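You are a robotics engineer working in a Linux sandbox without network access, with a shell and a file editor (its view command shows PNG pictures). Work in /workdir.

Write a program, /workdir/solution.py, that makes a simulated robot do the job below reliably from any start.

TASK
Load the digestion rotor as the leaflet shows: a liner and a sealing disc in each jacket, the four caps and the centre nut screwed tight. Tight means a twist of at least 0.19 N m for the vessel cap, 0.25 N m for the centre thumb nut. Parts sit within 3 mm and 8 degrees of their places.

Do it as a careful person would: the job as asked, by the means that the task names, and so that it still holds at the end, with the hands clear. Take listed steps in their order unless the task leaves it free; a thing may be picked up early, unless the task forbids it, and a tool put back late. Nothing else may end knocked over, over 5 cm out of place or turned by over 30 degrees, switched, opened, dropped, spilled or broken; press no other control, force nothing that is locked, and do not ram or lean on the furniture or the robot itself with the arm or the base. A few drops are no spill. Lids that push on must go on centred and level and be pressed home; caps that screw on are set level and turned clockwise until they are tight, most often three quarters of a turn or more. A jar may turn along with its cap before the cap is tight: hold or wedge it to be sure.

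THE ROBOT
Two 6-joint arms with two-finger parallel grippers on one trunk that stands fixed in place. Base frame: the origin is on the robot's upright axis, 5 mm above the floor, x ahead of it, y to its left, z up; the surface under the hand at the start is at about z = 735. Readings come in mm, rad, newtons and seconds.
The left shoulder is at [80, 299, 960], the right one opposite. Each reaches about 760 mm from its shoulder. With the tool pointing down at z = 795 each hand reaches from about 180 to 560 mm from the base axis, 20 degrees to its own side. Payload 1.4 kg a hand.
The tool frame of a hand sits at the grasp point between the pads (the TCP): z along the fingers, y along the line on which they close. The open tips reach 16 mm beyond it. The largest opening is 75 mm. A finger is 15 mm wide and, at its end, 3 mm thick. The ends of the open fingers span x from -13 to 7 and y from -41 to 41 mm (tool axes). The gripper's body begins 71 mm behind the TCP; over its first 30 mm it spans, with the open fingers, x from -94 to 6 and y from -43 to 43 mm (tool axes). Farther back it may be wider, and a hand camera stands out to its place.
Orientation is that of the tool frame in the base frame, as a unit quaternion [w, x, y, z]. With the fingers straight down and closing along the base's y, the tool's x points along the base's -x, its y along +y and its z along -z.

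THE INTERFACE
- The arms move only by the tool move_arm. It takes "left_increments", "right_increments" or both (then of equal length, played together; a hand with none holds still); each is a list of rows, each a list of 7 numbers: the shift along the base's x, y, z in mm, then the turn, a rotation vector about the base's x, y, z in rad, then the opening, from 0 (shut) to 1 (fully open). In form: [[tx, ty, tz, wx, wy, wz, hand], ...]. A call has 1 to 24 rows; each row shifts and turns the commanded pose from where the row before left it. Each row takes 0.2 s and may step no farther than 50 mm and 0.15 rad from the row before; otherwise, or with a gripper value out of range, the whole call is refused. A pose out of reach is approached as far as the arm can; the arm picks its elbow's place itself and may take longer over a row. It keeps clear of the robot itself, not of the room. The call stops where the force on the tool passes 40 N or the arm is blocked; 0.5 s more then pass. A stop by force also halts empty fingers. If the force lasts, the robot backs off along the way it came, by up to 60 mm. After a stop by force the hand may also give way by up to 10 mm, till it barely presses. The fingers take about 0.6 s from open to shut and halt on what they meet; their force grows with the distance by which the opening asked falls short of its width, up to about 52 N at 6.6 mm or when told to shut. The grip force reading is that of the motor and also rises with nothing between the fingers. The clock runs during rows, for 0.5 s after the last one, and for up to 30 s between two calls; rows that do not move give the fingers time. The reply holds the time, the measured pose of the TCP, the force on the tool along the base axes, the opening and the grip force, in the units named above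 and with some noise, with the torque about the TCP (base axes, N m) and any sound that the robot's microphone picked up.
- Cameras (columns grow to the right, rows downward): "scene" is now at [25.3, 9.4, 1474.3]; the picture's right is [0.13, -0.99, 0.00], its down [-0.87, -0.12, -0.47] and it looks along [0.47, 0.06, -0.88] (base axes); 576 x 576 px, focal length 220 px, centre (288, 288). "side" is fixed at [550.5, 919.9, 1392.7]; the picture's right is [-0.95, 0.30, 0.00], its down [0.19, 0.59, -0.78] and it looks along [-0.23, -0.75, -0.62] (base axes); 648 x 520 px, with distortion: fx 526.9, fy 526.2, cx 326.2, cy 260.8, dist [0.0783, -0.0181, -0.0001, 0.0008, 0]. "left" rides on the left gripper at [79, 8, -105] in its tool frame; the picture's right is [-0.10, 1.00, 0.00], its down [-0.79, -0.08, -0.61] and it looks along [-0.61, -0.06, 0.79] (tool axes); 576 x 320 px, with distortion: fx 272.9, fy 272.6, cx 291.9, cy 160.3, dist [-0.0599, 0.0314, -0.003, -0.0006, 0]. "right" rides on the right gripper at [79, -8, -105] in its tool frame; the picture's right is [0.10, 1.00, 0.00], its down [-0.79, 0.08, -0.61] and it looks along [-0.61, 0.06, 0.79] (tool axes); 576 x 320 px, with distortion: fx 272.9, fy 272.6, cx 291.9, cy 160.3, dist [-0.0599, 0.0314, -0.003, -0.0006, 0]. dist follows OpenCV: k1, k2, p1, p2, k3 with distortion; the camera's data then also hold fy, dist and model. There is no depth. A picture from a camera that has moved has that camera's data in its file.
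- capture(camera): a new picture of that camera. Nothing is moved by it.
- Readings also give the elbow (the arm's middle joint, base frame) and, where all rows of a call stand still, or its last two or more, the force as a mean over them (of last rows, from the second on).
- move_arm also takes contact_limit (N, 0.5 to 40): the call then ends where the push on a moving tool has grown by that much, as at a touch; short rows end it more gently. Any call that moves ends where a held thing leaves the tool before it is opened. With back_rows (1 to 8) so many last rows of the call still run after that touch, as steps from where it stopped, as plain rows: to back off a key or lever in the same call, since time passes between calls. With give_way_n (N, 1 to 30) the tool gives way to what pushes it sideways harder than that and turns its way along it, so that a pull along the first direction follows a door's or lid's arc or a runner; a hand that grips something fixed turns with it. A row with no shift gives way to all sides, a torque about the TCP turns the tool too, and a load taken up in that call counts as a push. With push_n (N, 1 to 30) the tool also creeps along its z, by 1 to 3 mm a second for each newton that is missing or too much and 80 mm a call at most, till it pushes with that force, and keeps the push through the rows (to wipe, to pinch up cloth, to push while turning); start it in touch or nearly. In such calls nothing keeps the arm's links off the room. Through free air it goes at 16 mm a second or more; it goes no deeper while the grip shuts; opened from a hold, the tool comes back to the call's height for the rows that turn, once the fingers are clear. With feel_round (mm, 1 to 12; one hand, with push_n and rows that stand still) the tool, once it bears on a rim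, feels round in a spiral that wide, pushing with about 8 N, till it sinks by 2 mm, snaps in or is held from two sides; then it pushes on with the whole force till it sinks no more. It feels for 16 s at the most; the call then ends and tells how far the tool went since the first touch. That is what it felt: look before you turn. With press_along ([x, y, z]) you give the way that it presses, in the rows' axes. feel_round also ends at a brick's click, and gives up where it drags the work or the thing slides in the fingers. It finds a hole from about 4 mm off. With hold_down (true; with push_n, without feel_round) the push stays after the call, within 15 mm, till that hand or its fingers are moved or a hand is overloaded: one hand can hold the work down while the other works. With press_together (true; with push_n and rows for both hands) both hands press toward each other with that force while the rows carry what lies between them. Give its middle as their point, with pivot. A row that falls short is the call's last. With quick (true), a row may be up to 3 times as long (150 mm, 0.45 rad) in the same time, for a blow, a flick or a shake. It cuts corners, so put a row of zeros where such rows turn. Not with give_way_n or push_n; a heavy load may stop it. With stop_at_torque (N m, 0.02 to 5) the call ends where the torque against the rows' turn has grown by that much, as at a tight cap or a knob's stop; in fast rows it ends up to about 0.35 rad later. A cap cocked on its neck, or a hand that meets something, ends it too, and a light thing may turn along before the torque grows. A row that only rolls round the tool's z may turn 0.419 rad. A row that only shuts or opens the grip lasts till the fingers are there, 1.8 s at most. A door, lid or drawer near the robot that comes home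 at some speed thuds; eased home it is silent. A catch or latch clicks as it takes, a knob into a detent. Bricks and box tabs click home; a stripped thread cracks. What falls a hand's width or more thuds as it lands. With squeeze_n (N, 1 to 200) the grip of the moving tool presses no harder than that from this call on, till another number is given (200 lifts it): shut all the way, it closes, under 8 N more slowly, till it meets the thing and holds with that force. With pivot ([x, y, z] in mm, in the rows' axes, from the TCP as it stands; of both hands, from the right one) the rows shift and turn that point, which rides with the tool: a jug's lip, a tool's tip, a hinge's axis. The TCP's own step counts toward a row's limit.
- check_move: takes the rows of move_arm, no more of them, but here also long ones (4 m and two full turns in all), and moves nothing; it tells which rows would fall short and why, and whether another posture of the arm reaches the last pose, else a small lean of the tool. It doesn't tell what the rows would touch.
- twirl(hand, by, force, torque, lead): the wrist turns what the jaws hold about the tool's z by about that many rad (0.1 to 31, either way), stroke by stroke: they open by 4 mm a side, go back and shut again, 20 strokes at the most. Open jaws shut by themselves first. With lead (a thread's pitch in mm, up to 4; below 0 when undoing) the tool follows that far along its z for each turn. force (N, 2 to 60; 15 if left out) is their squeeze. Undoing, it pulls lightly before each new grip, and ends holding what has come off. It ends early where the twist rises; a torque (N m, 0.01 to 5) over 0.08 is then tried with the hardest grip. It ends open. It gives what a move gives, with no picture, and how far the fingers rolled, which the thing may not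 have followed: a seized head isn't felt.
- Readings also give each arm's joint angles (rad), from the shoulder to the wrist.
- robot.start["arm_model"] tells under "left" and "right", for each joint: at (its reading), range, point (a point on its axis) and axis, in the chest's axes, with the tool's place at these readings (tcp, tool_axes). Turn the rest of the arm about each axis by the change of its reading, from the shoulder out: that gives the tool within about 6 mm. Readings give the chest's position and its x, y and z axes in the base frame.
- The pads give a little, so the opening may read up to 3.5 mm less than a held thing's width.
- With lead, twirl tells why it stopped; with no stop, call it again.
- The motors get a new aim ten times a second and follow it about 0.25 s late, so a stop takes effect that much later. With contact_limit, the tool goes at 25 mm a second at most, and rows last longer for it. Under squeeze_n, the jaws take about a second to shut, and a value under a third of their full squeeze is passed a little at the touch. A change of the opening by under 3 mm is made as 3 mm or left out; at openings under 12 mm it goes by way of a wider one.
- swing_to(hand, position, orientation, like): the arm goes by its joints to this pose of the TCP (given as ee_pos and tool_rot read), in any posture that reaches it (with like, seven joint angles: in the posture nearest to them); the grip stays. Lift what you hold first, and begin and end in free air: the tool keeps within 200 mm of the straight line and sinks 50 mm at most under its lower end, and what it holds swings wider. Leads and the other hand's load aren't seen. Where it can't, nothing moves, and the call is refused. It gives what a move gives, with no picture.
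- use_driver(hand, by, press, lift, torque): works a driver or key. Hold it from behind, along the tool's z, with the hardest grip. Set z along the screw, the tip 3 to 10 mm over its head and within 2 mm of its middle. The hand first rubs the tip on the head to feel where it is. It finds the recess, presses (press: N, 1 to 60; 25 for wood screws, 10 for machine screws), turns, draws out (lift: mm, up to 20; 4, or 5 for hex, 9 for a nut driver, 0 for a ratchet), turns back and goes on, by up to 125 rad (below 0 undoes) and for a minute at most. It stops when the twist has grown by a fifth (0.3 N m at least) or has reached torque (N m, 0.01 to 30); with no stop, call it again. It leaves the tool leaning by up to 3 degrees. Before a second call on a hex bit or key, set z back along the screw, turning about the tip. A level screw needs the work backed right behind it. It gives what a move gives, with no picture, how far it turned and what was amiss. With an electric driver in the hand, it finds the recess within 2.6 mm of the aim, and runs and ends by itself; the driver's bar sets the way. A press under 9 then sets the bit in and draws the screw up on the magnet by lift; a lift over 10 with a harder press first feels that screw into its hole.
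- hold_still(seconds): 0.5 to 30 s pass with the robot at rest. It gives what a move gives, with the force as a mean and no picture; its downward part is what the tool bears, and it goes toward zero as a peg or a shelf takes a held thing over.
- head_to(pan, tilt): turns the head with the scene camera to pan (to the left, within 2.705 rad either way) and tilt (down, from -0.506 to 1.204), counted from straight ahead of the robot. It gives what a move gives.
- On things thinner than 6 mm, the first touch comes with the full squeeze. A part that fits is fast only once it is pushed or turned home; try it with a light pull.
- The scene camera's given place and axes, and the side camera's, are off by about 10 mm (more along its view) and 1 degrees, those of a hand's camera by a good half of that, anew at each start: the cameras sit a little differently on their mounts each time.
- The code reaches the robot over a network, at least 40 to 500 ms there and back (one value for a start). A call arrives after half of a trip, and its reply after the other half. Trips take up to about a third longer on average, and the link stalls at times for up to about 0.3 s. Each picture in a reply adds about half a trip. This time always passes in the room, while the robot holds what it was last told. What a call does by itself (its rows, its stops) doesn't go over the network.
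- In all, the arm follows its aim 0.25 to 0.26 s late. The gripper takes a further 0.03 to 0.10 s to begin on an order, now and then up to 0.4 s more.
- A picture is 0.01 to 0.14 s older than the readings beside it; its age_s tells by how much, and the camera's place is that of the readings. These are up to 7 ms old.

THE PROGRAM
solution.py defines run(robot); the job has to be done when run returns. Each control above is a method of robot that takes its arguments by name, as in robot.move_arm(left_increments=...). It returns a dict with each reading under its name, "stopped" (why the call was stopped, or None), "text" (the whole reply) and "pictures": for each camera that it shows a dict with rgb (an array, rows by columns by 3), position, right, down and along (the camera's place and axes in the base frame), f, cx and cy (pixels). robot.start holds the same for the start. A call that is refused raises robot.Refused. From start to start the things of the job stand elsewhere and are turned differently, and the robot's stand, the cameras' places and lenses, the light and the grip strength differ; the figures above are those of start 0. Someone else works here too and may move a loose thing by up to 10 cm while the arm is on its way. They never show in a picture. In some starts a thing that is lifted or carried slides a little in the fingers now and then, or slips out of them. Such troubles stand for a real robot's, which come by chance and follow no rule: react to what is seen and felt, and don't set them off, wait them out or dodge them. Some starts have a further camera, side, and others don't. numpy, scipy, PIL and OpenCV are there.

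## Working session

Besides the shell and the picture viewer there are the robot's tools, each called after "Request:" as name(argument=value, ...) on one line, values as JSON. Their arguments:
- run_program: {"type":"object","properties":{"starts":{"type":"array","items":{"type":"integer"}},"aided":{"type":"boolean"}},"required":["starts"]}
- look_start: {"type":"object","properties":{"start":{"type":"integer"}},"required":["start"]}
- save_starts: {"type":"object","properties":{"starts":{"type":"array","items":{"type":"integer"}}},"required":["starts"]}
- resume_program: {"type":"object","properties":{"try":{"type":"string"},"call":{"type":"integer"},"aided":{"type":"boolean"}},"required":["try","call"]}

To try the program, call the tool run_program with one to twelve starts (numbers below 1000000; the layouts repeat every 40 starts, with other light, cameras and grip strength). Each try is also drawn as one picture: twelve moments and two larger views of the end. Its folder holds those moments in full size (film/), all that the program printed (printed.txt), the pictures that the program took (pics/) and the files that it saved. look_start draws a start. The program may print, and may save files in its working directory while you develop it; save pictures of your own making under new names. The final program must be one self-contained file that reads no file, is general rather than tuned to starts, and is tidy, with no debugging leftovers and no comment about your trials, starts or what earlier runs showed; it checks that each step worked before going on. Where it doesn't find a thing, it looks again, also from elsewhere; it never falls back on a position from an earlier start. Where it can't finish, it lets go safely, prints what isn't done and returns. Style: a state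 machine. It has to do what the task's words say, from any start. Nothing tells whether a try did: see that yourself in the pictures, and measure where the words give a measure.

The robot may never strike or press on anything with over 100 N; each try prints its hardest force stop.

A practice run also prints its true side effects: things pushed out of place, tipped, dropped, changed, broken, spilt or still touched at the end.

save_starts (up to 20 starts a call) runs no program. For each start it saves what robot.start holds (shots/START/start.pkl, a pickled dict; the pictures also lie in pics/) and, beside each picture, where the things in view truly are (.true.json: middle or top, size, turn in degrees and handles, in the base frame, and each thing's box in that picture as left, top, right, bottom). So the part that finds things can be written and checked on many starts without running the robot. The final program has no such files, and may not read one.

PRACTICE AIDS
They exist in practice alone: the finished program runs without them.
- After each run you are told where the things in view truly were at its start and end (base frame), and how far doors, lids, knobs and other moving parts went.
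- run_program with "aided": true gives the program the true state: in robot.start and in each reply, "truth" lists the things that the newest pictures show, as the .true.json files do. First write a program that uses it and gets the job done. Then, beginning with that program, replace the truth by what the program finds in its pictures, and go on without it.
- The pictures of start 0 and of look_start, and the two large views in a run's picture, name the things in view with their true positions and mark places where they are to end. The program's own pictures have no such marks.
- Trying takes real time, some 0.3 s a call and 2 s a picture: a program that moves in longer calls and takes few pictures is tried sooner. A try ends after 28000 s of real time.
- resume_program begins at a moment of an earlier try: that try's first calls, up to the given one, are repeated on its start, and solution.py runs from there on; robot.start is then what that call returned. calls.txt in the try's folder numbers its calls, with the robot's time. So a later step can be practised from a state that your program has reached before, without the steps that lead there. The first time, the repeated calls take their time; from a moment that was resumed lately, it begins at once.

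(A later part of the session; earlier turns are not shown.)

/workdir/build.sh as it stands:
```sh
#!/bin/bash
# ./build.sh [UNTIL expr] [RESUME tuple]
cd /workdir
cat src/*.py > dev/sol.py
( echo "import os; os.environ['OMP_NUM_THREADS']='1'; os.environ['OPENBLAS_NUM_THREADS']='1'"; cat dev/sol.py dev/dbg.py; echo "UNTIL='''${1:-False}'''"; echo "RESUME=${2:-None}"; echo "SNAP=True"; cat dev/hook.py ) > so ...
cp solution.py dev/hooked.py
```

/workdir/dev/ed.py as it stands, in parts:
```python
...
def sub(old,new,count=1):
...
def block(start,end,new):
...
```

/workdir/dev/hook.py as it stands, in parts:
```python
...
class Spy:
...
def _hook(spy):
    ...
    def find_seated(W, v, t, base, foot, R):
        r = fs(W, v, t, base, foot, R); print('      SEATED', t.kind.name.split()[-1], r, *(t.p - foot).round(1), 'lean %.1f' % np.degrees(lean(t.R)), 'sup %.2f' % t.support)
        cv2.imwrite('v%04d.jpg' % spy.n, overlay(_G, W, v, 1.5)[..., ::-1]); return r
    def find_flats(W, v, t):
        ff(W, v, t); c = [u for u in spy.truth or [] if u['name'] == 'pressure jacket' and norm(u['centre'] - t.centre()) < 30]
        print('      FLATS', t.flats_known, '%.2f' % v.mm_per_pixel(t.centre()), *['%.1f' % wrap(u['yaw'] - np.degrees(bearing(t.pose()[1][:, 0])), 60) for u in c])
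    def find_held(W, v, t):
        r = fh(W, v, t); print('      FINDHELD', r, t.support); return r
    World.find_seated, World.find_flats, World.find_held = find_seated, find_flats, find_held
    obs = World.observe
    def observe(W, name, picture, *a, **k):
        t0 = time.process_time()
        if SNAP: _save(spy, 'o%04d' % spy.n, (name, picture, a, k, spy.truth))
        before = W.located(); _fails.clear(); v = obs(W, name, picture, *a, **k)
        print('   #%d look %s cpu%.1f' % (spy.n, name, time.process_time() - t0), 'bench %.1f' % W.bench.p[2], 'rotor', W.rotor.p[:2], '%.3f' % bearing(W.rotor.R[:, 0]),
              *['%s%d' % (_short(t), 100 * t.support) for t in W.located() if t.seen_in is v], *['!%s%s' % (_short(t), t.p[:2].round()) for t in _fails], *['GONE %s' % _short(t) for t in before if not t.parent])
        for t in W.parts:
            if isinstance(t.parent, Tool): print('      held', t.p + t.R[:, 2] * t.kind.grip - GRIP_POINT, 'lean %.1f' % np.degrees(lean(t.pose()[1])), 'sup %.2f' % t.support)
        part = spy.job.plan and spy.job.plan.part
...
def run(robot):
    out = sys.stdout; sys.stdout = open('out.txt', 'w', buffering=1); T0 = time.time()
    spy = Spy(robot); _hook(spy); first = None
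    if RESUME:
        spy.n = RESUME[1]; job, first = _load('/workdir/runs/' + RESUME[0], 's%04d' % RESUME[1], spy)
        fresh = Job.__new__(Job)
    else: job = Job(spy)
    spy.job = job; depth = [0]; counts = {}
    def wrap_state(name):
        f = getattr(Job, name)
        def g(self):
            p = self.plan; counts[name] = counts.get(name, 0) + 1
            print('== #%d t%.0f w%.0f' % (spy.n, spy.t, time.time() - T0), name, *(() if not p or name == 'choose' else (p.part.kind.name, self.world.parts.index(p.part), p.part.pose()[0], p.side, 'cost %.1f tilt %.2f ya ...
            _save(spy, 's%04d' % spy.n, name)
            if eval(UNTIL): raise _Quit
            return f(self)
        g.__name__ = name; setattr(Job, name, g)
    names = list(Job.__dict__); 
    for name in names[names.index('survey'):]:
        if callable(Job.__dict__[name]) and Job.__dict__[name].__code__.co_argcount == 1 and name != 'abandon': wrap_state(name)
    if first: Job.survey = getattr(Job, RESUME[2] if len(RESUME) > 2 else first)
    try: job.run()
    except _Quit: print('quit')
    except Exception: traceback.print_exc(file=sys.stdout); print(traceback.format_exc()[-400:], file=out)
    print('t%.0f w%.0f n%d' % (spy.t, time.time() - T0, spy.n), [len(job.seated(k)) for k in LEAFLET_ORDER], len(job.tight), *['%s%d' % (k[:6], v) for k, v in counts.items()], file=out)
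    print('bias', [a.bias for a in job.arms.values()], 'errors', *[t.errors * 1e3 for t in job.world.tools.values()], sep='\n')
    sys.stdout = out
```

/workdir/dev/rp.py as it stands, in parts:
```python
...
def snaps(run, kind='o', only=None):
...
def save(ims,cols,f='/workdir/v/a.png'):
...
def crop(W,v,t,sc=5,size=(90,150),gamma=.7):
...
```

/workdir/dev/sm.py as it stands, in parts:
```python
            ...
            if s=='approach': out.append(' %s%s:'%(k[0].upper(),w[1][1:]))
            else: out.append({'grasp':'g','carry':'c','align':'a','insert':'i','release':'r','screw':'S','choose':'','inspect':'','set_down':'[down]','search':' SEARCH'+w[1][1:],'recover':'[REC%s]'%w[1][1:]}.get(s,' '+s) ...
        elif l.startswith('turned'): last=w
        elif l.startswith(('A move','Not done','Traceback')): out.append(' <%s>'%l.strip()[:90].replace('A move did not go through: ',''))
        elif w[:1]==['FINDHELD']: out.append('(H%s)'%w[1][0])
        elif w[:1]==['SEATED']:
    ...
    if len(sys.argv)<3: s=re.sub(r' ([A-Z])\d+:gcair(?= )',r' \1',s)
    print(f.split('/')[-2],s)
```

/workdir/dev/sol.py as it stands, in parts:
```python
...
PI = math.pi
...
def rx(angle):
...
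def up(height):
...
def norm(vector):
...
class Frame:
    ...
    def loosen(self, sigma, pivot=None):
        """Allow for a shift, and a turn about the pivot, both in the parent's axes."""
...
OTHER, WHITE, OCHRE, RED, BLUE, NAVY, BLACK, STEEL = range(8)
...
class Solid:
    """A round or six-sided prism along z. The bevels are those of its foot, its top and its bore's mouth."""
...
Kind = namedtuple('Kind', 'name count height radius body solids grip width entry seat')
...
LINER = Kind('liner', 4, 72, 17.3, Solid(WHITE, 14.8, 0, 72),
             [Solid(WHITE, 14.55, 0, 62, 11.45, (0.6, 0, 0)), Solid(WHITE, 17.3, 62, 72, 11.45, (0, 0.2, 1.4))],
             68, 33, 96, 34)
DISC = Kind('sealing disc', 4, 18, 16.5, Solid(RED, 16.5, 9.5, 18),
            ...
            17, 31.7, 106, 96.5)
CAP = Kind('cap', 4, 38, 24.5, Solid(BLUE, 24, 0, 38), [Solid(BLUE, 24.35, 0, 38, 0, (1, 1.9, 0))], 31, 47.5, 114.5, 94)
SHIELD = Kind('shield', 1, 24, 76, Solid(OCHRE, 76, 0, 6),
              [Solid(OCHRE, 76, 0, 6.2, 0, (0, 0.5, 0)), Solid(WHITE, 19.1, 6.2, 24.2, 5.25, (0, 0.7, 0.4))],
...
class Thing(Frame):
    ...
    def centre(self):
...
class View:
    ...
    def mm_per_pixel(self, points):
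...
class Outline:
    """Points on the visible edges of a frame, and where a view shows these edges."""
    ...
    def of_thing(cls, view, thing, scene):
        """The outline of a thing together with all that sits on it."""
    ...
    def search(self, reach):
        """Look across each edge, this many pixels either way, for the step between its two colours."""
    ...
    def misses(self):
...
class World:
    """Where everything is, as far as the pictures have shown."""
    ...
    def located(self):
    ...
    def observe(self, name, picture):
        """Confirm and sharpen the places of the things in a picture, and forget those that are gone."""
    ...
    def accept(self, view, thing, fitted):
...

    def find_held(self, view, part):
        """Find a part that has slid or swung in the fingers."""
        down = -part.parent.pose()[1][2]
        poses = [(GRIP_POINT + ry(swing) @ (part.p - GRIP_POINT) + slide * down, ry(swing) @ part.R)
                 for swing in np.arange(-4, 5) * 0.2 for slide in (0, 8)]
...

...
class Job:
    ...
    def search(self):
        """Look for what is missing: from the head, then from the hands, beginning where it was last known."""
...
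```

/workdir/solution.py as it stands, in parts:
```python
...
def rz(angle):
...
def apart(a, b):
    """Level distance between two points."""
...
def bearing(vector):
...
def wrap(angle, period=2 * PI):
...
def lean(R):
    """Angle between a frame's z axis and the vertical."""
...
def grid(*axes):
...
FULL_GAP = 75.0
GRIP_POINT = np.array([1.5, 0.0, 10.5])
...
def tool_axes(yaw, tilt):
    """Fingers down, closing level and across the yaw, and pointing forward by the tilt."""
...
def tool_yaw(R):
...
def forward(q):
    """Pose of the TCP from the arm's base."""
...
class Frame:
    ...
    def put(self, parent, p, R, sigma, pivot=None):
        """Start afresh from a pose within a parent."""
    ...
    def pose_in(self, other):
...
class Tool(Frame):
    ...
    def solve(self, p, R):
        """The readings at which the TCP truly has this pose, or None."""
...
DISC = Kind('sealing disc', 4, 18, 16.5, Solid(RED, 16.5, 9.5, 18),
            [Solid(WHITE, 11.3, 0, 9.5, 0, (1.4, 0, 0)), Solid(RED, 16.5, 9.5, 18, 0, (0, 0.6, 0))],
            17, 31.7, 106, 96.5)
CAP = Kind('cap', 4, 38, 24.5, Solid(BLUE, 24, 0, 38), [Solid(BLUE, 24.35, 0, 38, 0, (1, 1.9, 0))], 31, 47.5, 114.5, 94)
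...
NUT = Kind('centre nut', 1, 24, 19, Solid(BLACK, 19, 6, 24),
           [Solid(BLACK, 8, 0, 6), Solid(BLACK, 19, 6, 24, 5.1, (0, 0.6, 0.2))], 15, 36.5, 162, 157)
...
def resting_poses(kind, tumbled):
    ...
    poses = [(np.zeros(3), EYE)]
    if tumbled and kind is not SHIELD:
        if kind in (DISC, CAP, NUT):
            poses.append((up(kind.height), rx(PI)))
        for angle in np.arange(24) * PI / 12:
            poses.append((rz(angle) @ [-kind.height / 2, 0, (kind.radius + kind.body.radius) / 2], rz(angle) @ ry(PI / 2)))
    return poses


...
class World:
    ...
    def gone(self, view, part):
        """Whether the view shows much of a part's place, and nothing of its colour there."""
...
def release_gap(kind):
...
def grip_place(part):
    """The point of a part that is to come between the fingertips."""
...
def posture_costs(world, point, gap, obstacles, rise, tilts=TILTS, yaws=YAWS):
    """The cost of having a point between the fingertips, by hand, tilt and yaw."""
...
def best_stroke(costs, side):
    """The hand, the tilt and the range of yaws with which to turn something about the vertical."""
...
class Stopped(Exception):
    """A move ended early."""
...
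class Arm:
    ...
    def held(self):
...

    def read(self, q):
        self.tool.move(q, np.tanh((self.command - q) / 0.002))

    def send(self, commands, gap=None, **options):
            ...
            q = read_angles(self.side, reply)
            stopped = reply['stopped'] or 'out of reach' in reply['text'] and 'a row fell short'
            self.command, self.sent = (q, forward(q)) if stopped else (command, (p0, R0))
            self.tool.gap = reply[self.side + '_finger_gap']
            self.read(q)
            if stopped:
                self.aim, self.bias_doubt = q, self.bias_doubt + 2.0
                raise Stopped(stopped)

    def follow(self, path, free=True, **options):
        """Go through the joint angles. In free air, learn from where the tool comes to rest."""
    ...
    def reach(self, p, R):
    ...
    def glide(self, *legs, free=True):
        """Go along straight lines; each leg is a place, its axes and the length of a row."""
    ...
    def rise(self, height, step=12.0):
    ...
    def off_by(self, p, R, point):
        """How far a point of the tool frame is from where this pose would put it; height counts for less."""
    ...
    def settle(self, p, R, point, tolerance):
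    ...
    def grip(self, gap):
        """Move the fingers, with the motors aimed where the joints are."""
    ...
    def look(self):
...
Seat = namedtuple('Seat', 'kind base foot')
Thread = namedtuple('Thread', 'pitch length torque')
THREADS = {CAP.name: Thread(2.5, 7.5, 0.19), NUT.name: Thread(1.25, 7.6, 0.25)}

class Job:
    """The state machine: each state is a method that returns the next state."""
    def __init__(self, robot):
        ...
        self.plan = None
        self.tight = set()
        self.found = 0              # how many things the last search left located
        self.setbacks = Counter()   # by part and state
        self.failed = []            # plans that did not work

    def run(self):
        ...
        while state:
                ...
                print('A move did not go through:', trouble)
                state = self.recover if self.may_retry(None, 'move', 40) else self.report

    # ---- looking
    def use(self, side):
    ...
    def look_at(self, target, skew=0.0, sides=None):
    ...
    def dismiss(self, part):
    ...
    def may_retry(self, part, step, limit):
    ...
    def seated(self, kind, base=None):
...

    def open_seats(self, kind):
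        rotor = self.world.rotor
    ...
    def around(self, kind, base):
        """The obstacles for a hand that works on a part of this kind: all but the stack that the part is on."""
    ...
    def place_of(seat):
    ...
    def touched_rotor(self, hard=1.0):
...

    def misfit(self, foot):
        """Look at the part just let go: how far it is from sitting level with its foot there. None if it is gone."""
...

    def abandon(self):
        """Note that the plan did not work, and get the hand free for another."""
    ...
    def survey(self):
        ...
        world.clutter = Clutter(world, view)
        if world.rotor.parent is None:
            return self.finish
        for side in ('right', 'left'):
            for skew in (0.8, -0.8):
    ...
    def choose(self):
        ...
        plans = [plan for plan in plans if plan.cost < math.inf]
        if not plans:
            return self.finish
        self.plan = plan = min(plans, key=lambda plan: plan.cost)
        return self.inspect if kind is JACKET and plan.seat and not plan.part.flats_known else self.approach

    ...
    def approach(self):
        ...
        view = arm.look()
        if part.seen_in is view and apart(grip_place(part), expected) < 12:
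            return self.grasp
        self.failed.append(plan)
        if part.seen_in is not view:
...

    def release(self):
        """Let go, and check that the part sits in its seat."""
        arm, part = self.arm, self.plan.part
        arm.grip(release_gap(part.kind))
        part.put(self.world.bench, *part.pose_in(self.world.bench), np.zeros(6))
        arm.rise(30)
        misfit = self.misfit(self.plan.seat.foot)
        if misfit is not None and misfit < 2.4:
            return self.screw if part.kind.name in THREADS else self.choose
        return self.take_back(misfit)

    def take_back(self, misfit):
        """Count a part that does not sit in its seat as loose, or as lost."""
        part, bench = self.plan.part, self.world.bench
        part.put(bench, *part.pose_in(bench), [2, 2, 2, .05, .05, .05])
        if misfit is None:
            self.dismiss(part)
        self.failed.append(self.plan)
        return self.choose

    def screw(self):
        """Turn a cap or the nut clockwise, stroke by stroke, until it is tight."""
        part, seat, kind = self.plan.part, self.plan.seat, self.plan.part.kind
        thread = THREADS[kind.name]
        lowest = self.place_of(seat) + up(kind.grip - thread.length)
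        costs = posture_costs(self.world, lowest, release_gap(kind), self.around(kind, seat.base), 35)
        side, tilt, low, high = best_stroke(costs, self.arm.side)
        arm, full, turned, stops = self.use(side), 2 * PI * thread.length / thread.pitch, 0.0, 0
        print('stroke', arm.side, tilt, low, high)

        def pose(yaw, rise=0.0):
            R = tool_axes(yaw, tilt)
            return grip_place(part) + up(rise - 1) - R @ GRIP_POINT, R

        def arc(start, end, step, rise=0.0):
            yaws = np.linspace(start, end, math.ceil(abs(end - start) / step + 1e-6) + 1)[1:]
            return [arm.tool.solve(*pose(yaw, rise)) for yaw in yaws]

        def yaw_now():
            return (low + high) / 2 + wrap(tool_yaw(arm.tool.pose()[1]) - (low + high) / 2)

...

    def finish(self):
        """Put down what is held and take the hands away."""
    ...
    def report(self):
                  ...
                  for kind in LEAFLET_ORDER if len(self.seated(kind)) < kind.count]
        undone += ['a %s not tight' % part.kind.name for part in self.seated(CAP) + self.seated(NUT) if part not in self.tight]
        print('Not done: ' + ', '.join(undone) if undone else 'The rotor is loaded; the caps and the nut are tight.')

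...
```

View /workdir/v/a.png

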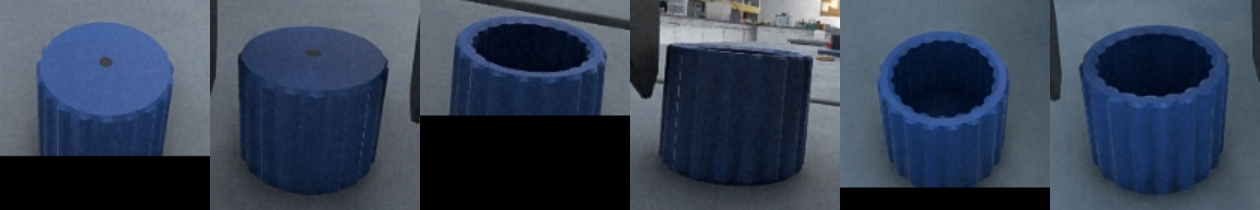

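```bash
cd /workdir/dev && python - <<'E'
from ed import *
sub("CAP = Kind('cap', 4, 38, 24.5, Solid(BLUE, 24, 0, 38), [Solid(BLUE, 24.35, 0, 38, 0, (1, 1.9, 0))], 31, 47.5, 114.5, 94)",
"""CAP = Kind('cap', 4, 38, 24.5, Solid(BLUE, 24, 0, 38),
           [Solid(BLUE, 24.35, 0, 38, 19.8, (1, 1.9, 0)), Solid(BLUE, 20, 31, 38)], 31, 47.5, 114.5, 94)""")
sub("""[Solid(WHITE, 14.55, 0, 62, 11.45, (0.6, 0, 0)), Solid(WHITE, 17.3, 62, 72, 11.45, (0, 0.2, 1.4))],
             68, 33, 96, 34)""","""[Solid(WHITE, 14.55, 0, 62, 11.45, (0.6, 0, 0)), Solid(WHITE, 17.3, 62, 72, 11.45, (0, 0.2, 1.4)),
              Solid(WHITE, 11.5, 0, 4)], 68, 33, 96, 34)""")
sub('''    def find_held(self''','''    def find_ends(self, view, part):
        """Turn a loose part end for end if a close view bears out more of its outline so. True if it is turned."""
        belief, fits = self.belief, []
        cov = belief.cov
        for _ in range(2):
            part.p, part.R, belief.cov = part.p + part.R[:, 2] * part.kind.height, part.R @ rx(PI), cov.copy()
            part.loosen([3, 3, 0, 0, 0, .05], part.centre() - self.bench.p)
            fits.append(self.fit(view, part))
        belief.cov = cov
        turned, kept = (fitted.count * (fitted.support - 0.5) for fitted in fits)
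        if turned > kept + 2:
            self.accept(view, part, fits[0])
        return turned > kept + 2

    def find_held(self''')
E
cd .. && ./build.sh && cd dev && cat > y2.py <<'E'
from rp import *
res={}
for run in ('020_start7','020_start0','020_start22'):
    ap=[n for n,j,e in snaps(run,'s') if e=='grasp']
    for n,j,e in snaps(run,only=ap):
        W=j.world; v=W.observe(e[0],e[1]); t=j.plan.part
        if not t.parent: continue
        f=World.fit; r=[]
        def fit(*a,**k):
            x=f(*a,**k); r.append(x.count*(x.support-.5)); return x
        World.fit=fit; W.find_ends(v,t); World.fit=f
        res.setdefault(t.kind.name+(' inv' if run[-1]=='7' and n>610 else ''),[]).append('%.0f/%.0f'%tuple(r))
for k,v in res.items(): print(k,*v)
E
python y2.py
```

```text
jacket 16/40 14/41 13/37 13/40 12/44 10/38 13/44 13/39 14/46 19/42 12/25 18/32 13/32 14/33 8/28 11/30
liner -3/38 -1/36 -7/42 1/33 -4/41 -7/43 -3/44 -3/46 -4/40 -2/28 2/36 1/32
sealing disc -22/15 -14/13 -18/15 -12/15 -10/17 -13/15 -15/15 -17/13 -20/20 -19/15 -19/15 -12/15
cap 9/25 8/25 6/22 5/21 10/26 12/27 10/26 5/20 3/17 -6/8
cap inv 16/14 18/23 19/21 17/25 18/24 23/25 19/24 19/23 17/23 18/22
```

```bash
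cd /workdir/dev && cat > y3.py <<'E'
from rp import *
ims=[]
for n,j,e in snaps('020_start7',only=(616,1203,1205)):
    W=j.world; t=j.plan.part; t.p=t.p+up(38); t.R=t.R@rx(PI); v=W.observe(e[0],e[1])
    o=Outline.of_thing(v,t,W.located()); o.search(4); r=norm(o.points[:,:2]); m=o.misses()*v.mm_per_pixel(t.centre())
    print(t.support,len(r),(r<21).sum(),(m*o.darker)[r<21].round(1),o.trust[r<21].round(1))
    ims.append(crop(W,v,t,3,(120,130)))
save(ims,3)
E
python y3.py
```

```text
0.8007068967568889 56 28 [ 1.6  1.8  1.7  1.6 -0.5 -0.5  1.2  1.2  0.2 -0.2 -0.1 -0.1 -0.1  0.1 -0.1 -0.1  0.3  0.6  0.5  1.6  1.8  1.8  1.9  1.6  1.5  1.6  1.6  1.4] [1. 1. 1. 1. 1. 1. 1. 1. 1. 1. 1. 1. 1. 1. 1. 1. 1. 1. 1. 1. 1. 1. 1. 1. 1. 1. 1. 1.]
0.7471954092685904 79 31 [ 1.7  1.9  1.4  1.7  2.   1.2  1.3  1.4  0.7 -0.2  0.4  0.1  0.9  1.5  1.   1.3  1.8  1.3  1.3  1.8  1.6  1.3 -1.3 -0.8 -2.2  0.1 -0.5 -2.1 -0.5 -1.5 -0.2] [1.  1.  1.  1.  1.  1.  1.  1.  1.  1.  1.  1.  1.  1.  1.  1.  1.  1.  1.  1.  1.  1.  0.3 0.5 1.  1.  0.5 0.3 0.4 0.1 0.7]
0.8113031184529924 82 28 [ 1.6  1.6  1.4  1.8  1.7  1.3  1.5  0.6 -0.1  0.1  0.2 -0.3 -0.5 -0.3 -0.   0.2 -0.2  0.1  0.9  1.8  1.2  1.8  1.5  1.3  1.6  1.5  1.3  1.4] [1. 1. 1. 1. 1. 1. 1. 1. 1. 1. 1. 1. 1. 1. 1. 1. 1. 1. 1. 1. 1. 1. 1. 1. 1. 1. 1. 1.]
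```

```bash
cd /workdir/dev && python - <<'E'
from ed import *
sub("Solid(BLUE, 24.35, 0, 38, 19.8, (1, 1.9, 0)), Solid(BLUE, 20, 31, 38)","Solid(BLUE, 24.35, 0, 38, 18.5, (1.4, 1.9, 0)), Solid(BLUE, 20, 31, 37.9)")
E
cd .. && ./build.sh && cd dev && python y3.py | cut -c1-200; sed -i "s/'020_start7','020_start0','020_start22'/'020_start7','020_start0'/" y2.py; python y2.py | grep cap
```

```text
0.8804301013521648 57 28 [ 0.6  0.6  0.3  0.3  0.6  0.1 -0.4  0.2  0.  -0.3 -0.1 -0.1  0.1  0.1  0.1 -0.  -0.1 -0.   0.1  0.2  0.   0.3  0.5  0.3  0.2  0.5  0.4  0.2] [1. 1. 1. 1. 1. 1. 1. 1. 1. 1. 1.
0.9295398341726643 70 22 [ 0.8  0.5  0.3  0.7  0.4 -0.3  0.  -0.2 -0.9 -1.4 -1.4 -0.9 -0.2 -0.  -0.5  0.2  0.6  0.1  0.4  0.7  0.5  0.4] [1. 1. 1. 1. 1. 1. 1. 1. 1. 1. 1. 1. 1. 1. 1. 1. 1. 1. 1. 1. 1.
0.8050783955977356 82 28 [ 0.9  0.7  0.8  0.9  0.3  0.4  0.1 -0.6 -1.4 -1.4 -0.8 -1.1 -1.4 -1.1 -0.9 -1.  -1.3 -0.8 -0.4  0.4 -0.1  0.6  0.7  0.5  0.8  0.8  0.7  0.8] [1. 1. 1. 1. 1. 1. 1. 1. 1. 1. 1.
cap 13/25 13/23 11/22 8/21 14/26 15/27 15/26 6/20 3/17 -6/8
cap inv 22/14 34/23 28/21 31/25 31/24 31/25 31/24 29/23 31/23 29/23
```

```bash
cd /workdir/dev && python - <<'E'
from ed import *
sub('''            stopped = reply['stopped'] or 'out of reach' in reply['text'] and 'a row fell short'
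            self.command, self.sent = (q, forward(q)) if stopped else (command, (p0, R0))
            self.tool.gap = reply[self.side + '_finger_gap']
            self.read(q)
            if stopped:
                self.aim, self.bias_doubt = q, self.bias_doubt + 2.0
                raise Stopped(stopped)
''','''            stopped = reply['stopped'] or 'out of reach' in reply['text'] and 'a row fell short'
            self.command, self.sent = (q, forward(q)) if stopped else (command, (p0, R0))
            self.tool.gap = reply[self.side + '_finger_gap']
            self.read(q)
            if stopped or self.held() and self.empty():
                self.aim, self.bias_doubt = q, self.bias_doubt + 2.0
                raise Stopped(stopped or 'the part has slipped out')
''')
sub('''    def read(self, q):''','''    def empty(self):
        return self.tool.gap < 15

    def read(self, q):''')
sub('''                state = self.recover if self.may_retry(None, 'move', 40) else self.report
''','''                state = self.recover if self.may_retry(None, 'move', 40) else \\
                    self.finish if self.may_retry(None, 'finish', 3) else self.report
''')
sub('''        self.tight = set()
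''','''        self.tight = set()
        self.turned = 0.0           # how far the cap or nut in work has been turned
''')
block("    def misfit(self, foot):","    def abandon(self):",'''    def misfit(self, foot, allowed):
        """Look at the part just let go: how far it is from sitting level with its foot there. None if it is gone."""
        world, part, base = self.world, self.plan.part, self.plan.seat.base
        R, misfit = rz(bearing(part.pose_in(base)[1][:, 0])), 0.0
        part.put(None, *part.pose(), np.zeros(6))
        view = self.arm.look()
        if world.find_seated(view, part, base, foot, R):
            misfit = max(part.p[2] - foot[2], 22 * lean(part.R))
        if misfit < allowed:
            part.put(base, foot, R, [.3, .3, .1, 0, 0, .02] if base is world.rotor else np.zeros(6))
        return misfit if part.seen_in is view or not world.gone(view, part) else None

    def take_back(self, lost=False):
        """Count a part that does not sit in its seat as loose, or as lost."""
        part, bench = self.plan.part, self.world.bench
        part.put(bench, *part.pose_in(bench), [2, 2, 2, .05, .05, .05])
        if lost:
            self.dismiss(part)
        self.failed.append(self.plan)
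        return self.choose

    def turn(self, target):
        """Turn the seated cap or nut stroke by stroke until it has been turned so far clockwise in all.

        True if the twist has stopped the hand twice running before that."""
        part, seat, kind = self.plan.part, self.plan.seat, self.plan.part.kind
        thread, sense, stops = THREADS[kind.name], np.sign(target - self.turned), 0
        lowest = self.place_of(seat) + up(kind.grip - thread.length)
        costs = posture_costs(self.world, lowest, release_gap(kind), self.around(kind, seat.base), 35)
        side, tilt, low, high = best_stroke(costs, self.arm.side)
        arm, middle = self.use(side), (low + high) / 2

        def pose(yaw, rise=0.0):
            R = tool_axes(yaw, tilt)
            return grip_place(part) + up(rise - 1) - R @ GRIP_POINT, R

        def arc(start, end, step, rise=0.0):
            yaws = np.linspace(start, end, math.ceil(abs(end - start) / step) + 1)[1:]
            path = [arm.tool.solve(*pose(yaw, rise)) for yaw in yaws]
            if any(q is None for q in path):
                raise Stopped('the stroke is out of reach')
            return path

        def yaw_now():
            return middle + wrap(tool_yaw(arm.tool.pose()[1]) - middle)

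        arm.gap = release_gap(kind)
        arm.reach(*pose(middle, 28))
        arm.look()
        if arm.off_by(*pose(middle, 28), GRIP_POINT) > 20:
            raise Stopped('the rotor has moved')
        arm.settle(*pose(middle, 28), GRIP_POINT, 3.5)
        arm.glide((*pose(middle), 6))
        while stops < 2 and sense * (target - self.turned) > 0:
            start, end = middle + sense * (high - middle) * np.array([not stops, -1])
            arm.follow(arc(yaw_now(), start, 0.3), quick=True)
            self.touched_rotor(1 + 4 * stops)
            arm.look()
            arm.settle(*pose(start), GRIP_POINT, 2.5)
            arm.grip(0)
            slow_from = start if stops else end if sense < 0 else np.clip(start + self.turned - thread.angle + 1, end, start)
            try:
                arm.follow(arc(start, slow_from, 0.22, -1.5 * sense) + arc(slow_from, end, 0.04, -1.5), free=False,
                           quick=bool(slow_from != start), stop_at_torque=thread.torque + (0.05 if sense > 0 else 0.5))
                stops = 0
            except Stopped:
                stops = stops + 1 if abs(start - yaw_now()) < 0.3 else 1
            self.turned += start - yaw_now()
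            part.p = seat.foot - up(thread.length * np.clip(self.turned / thread.angle, 0, 1))
            arm.grip(release_gap(kind))
        arm.rise(30)
        self.touched_rotor(5)
        return stops == 2

''')
sub("Thread = namedtuple('Thread', 'pitch length torque')\nTHREADS = {CAP.name: Thread(2.5, 7.5, 0.19), NUT.name: Thread(1.25, 7.6, 0.25)}",
    "Thread = namedtuple('Thread', 'angle length torque')\nTHREADS = {CAP.name: Thread(6 * PI, 7.5, 0.19), NUT.name: Thread(12.16 * PI, 7.6, 0.25)}")
block("    def release(self):","    def finish(self):",'''    def release(self):
        arm, part = self.arm, self.plan.part
        arm.grip(release_gap(part.kind))
        part.put(self.world.bench, *part.pose_in(self.world.bench), [2, 2, 2, .05, .05, .05])
        arm.rise(30)
        return self.check

    def check(self):
        """See that the part sits in its seat; a cap or the nut may stand a little proud until its thread catches."""
        threaded = self.plan.part.kind.name in THREADS
        allowed, self.turned = 3.4 if threaded else 2.4, 0.0
        misfit = self.misfit(self.plan.seat.foot, allowed)
        if misfit is None or misfit >= allowed:
            return self.take_back(lost=misfit is None)
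        return self.screw if threaded else self.choose

    def screw(self):
        """Turn a cap or the nut until it is tight, and see that it has gone down its thread."""
        thread = THREADS[self.plan.part.kind.name]
        stopped = self.turn(thread.angle + 20)
        allowed = 5.0 if self.turned > thread.angle - 2 else 2.4
        misfit = self.misfit(self.plan.seat.foot - up(thread.length), allowed)
        if misfit is None:
            return self.take_back(lost=True)
        if not stopped or misfit >= allowed:
            return self.unscrew
        self.tight.add(self.plan.part)
        return self.choose

    def unscrew(self):
        """Undo a cap or nut that has jammed or not caught, to set it on afresh."""
        self.turned = min(self.turned, THREADS[self.plan.part.kind.name].angle)
        return self.finish if self.turn(-3) else self.take_back()

    def recover(self):
        """After a move has ended early, back away and find out how things stand."""
        arm, plan, part = self.arm, self.plan, self.arm.held()
        self.touched_rotor(5)
        if part and not arm.empty():
            arm.rise(40)
            return self.carry if plan.seat and self.may_retry(part, 'align', 8) else self.abandon()
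        if part:
            part.put(None, *part.pose(), np.zeros(6))
        arm.grip(min(FULL_GAP, max(arm.gap, release_gap(plan.part.kind) if plan else 0)))
        if part and plan.seat and apart(part.p, self.place_of(plan.seat)) < 8:
            arm.rise(15)
            return self.check
        arm.rise(40)
        if plan and plan.part in self.slack():
            return self.screw
        self.failed += [plan] if plan and not part else []
        return self.choose

''')
sub('''    def open_seats(self, kind):''','''    def slack(self):
        return [part for part in self.seated(CAP) + self.seated(NUT) if part not in self.tight]

    def open_seats(self, kind):''')
sub("for part in self.seated(CAP) + self.seated(NUT) if part not in self.tight]\n        print","for part in self.slack()]\n        print")
sub('''        if world.rotor.parent is None:
            return self.finish
        for side in ('right', 'left'):''','''        for spot in grid((420, 560, 280), (0, 180, -180, 360, -360), [world.bench.p[2] + 30]):
            if world.rotor.parent is None:
                self.look_at(spot)
        if world.rotor.parent is None:
            return self.finish
        for side in ('right', 'left'):''')
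sub('''        if not plans:
            return self.finish
        self.plan = plan''','''        if not plans:
            world.dismissed.clear()
            return self.search if kind and self.may_retry(None, 'search', 2) else self.finish
        self.plan = plan''')
sub('''        if part.seen_in is view and apart(grip_place(part), expected) < 12:
            return self.grasp
''','''        if part.seen_in is view and self.world.find_ends(view, part):
            return self.choose if self.may_retry(part, 'ends', 8) else self.abandon()
        if part.seen_in is view and apart(grip_place(part), expected) < 12:
            return self.grasp
''')
sub('''        if kind in (DISC, CAP, NUT):
            poses.append((up(kind.height), rx(PI)))
''','''        poses.append((up(kind.height), rx(PI)))
''')
s=open('hook.py').read()
s=s.replace("and name != 'abandon'","").replace("    obs = World.observe\n","""    tn, fe = Job.turn, World.find_ends
    def turn(j, target):
        r = tn(j, target); print('turned %.2f of %.2f' % (j.turned, target), r); return r
    def find_ends(W, v, t):
        r = fe(W, v, t)
        if r: print('      FLIPPED')
        return r
    Job.turn, World.find_ends = turn, find_ends
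    obs = World.observe
""")
open('hook.py','w').write(s)
s=open('sm.py').read()
s=s.replace("'choose':'',","'choose':'','check':'','survey':'','report':'',").replace("        elif w[:1]==['FINDHELD']","        elif w[:1]==['FLIPPED']: out.append('(FLIP)')\n        elif w[:1]==['FINDHELD']").replace("    print(f.split","    s=re.sub(r'stopped in row (\\d+) \\(\\w+ hand\\): the held thing left the tool[^>]*',r'DROP\\1',s)\n    print(f.split")
open('sm.py','w').write(s)
E
cd .. && ./build.sh && python -c "import ast;ast.parse(open('solution.py').read())"
```

```text
(no output)
```

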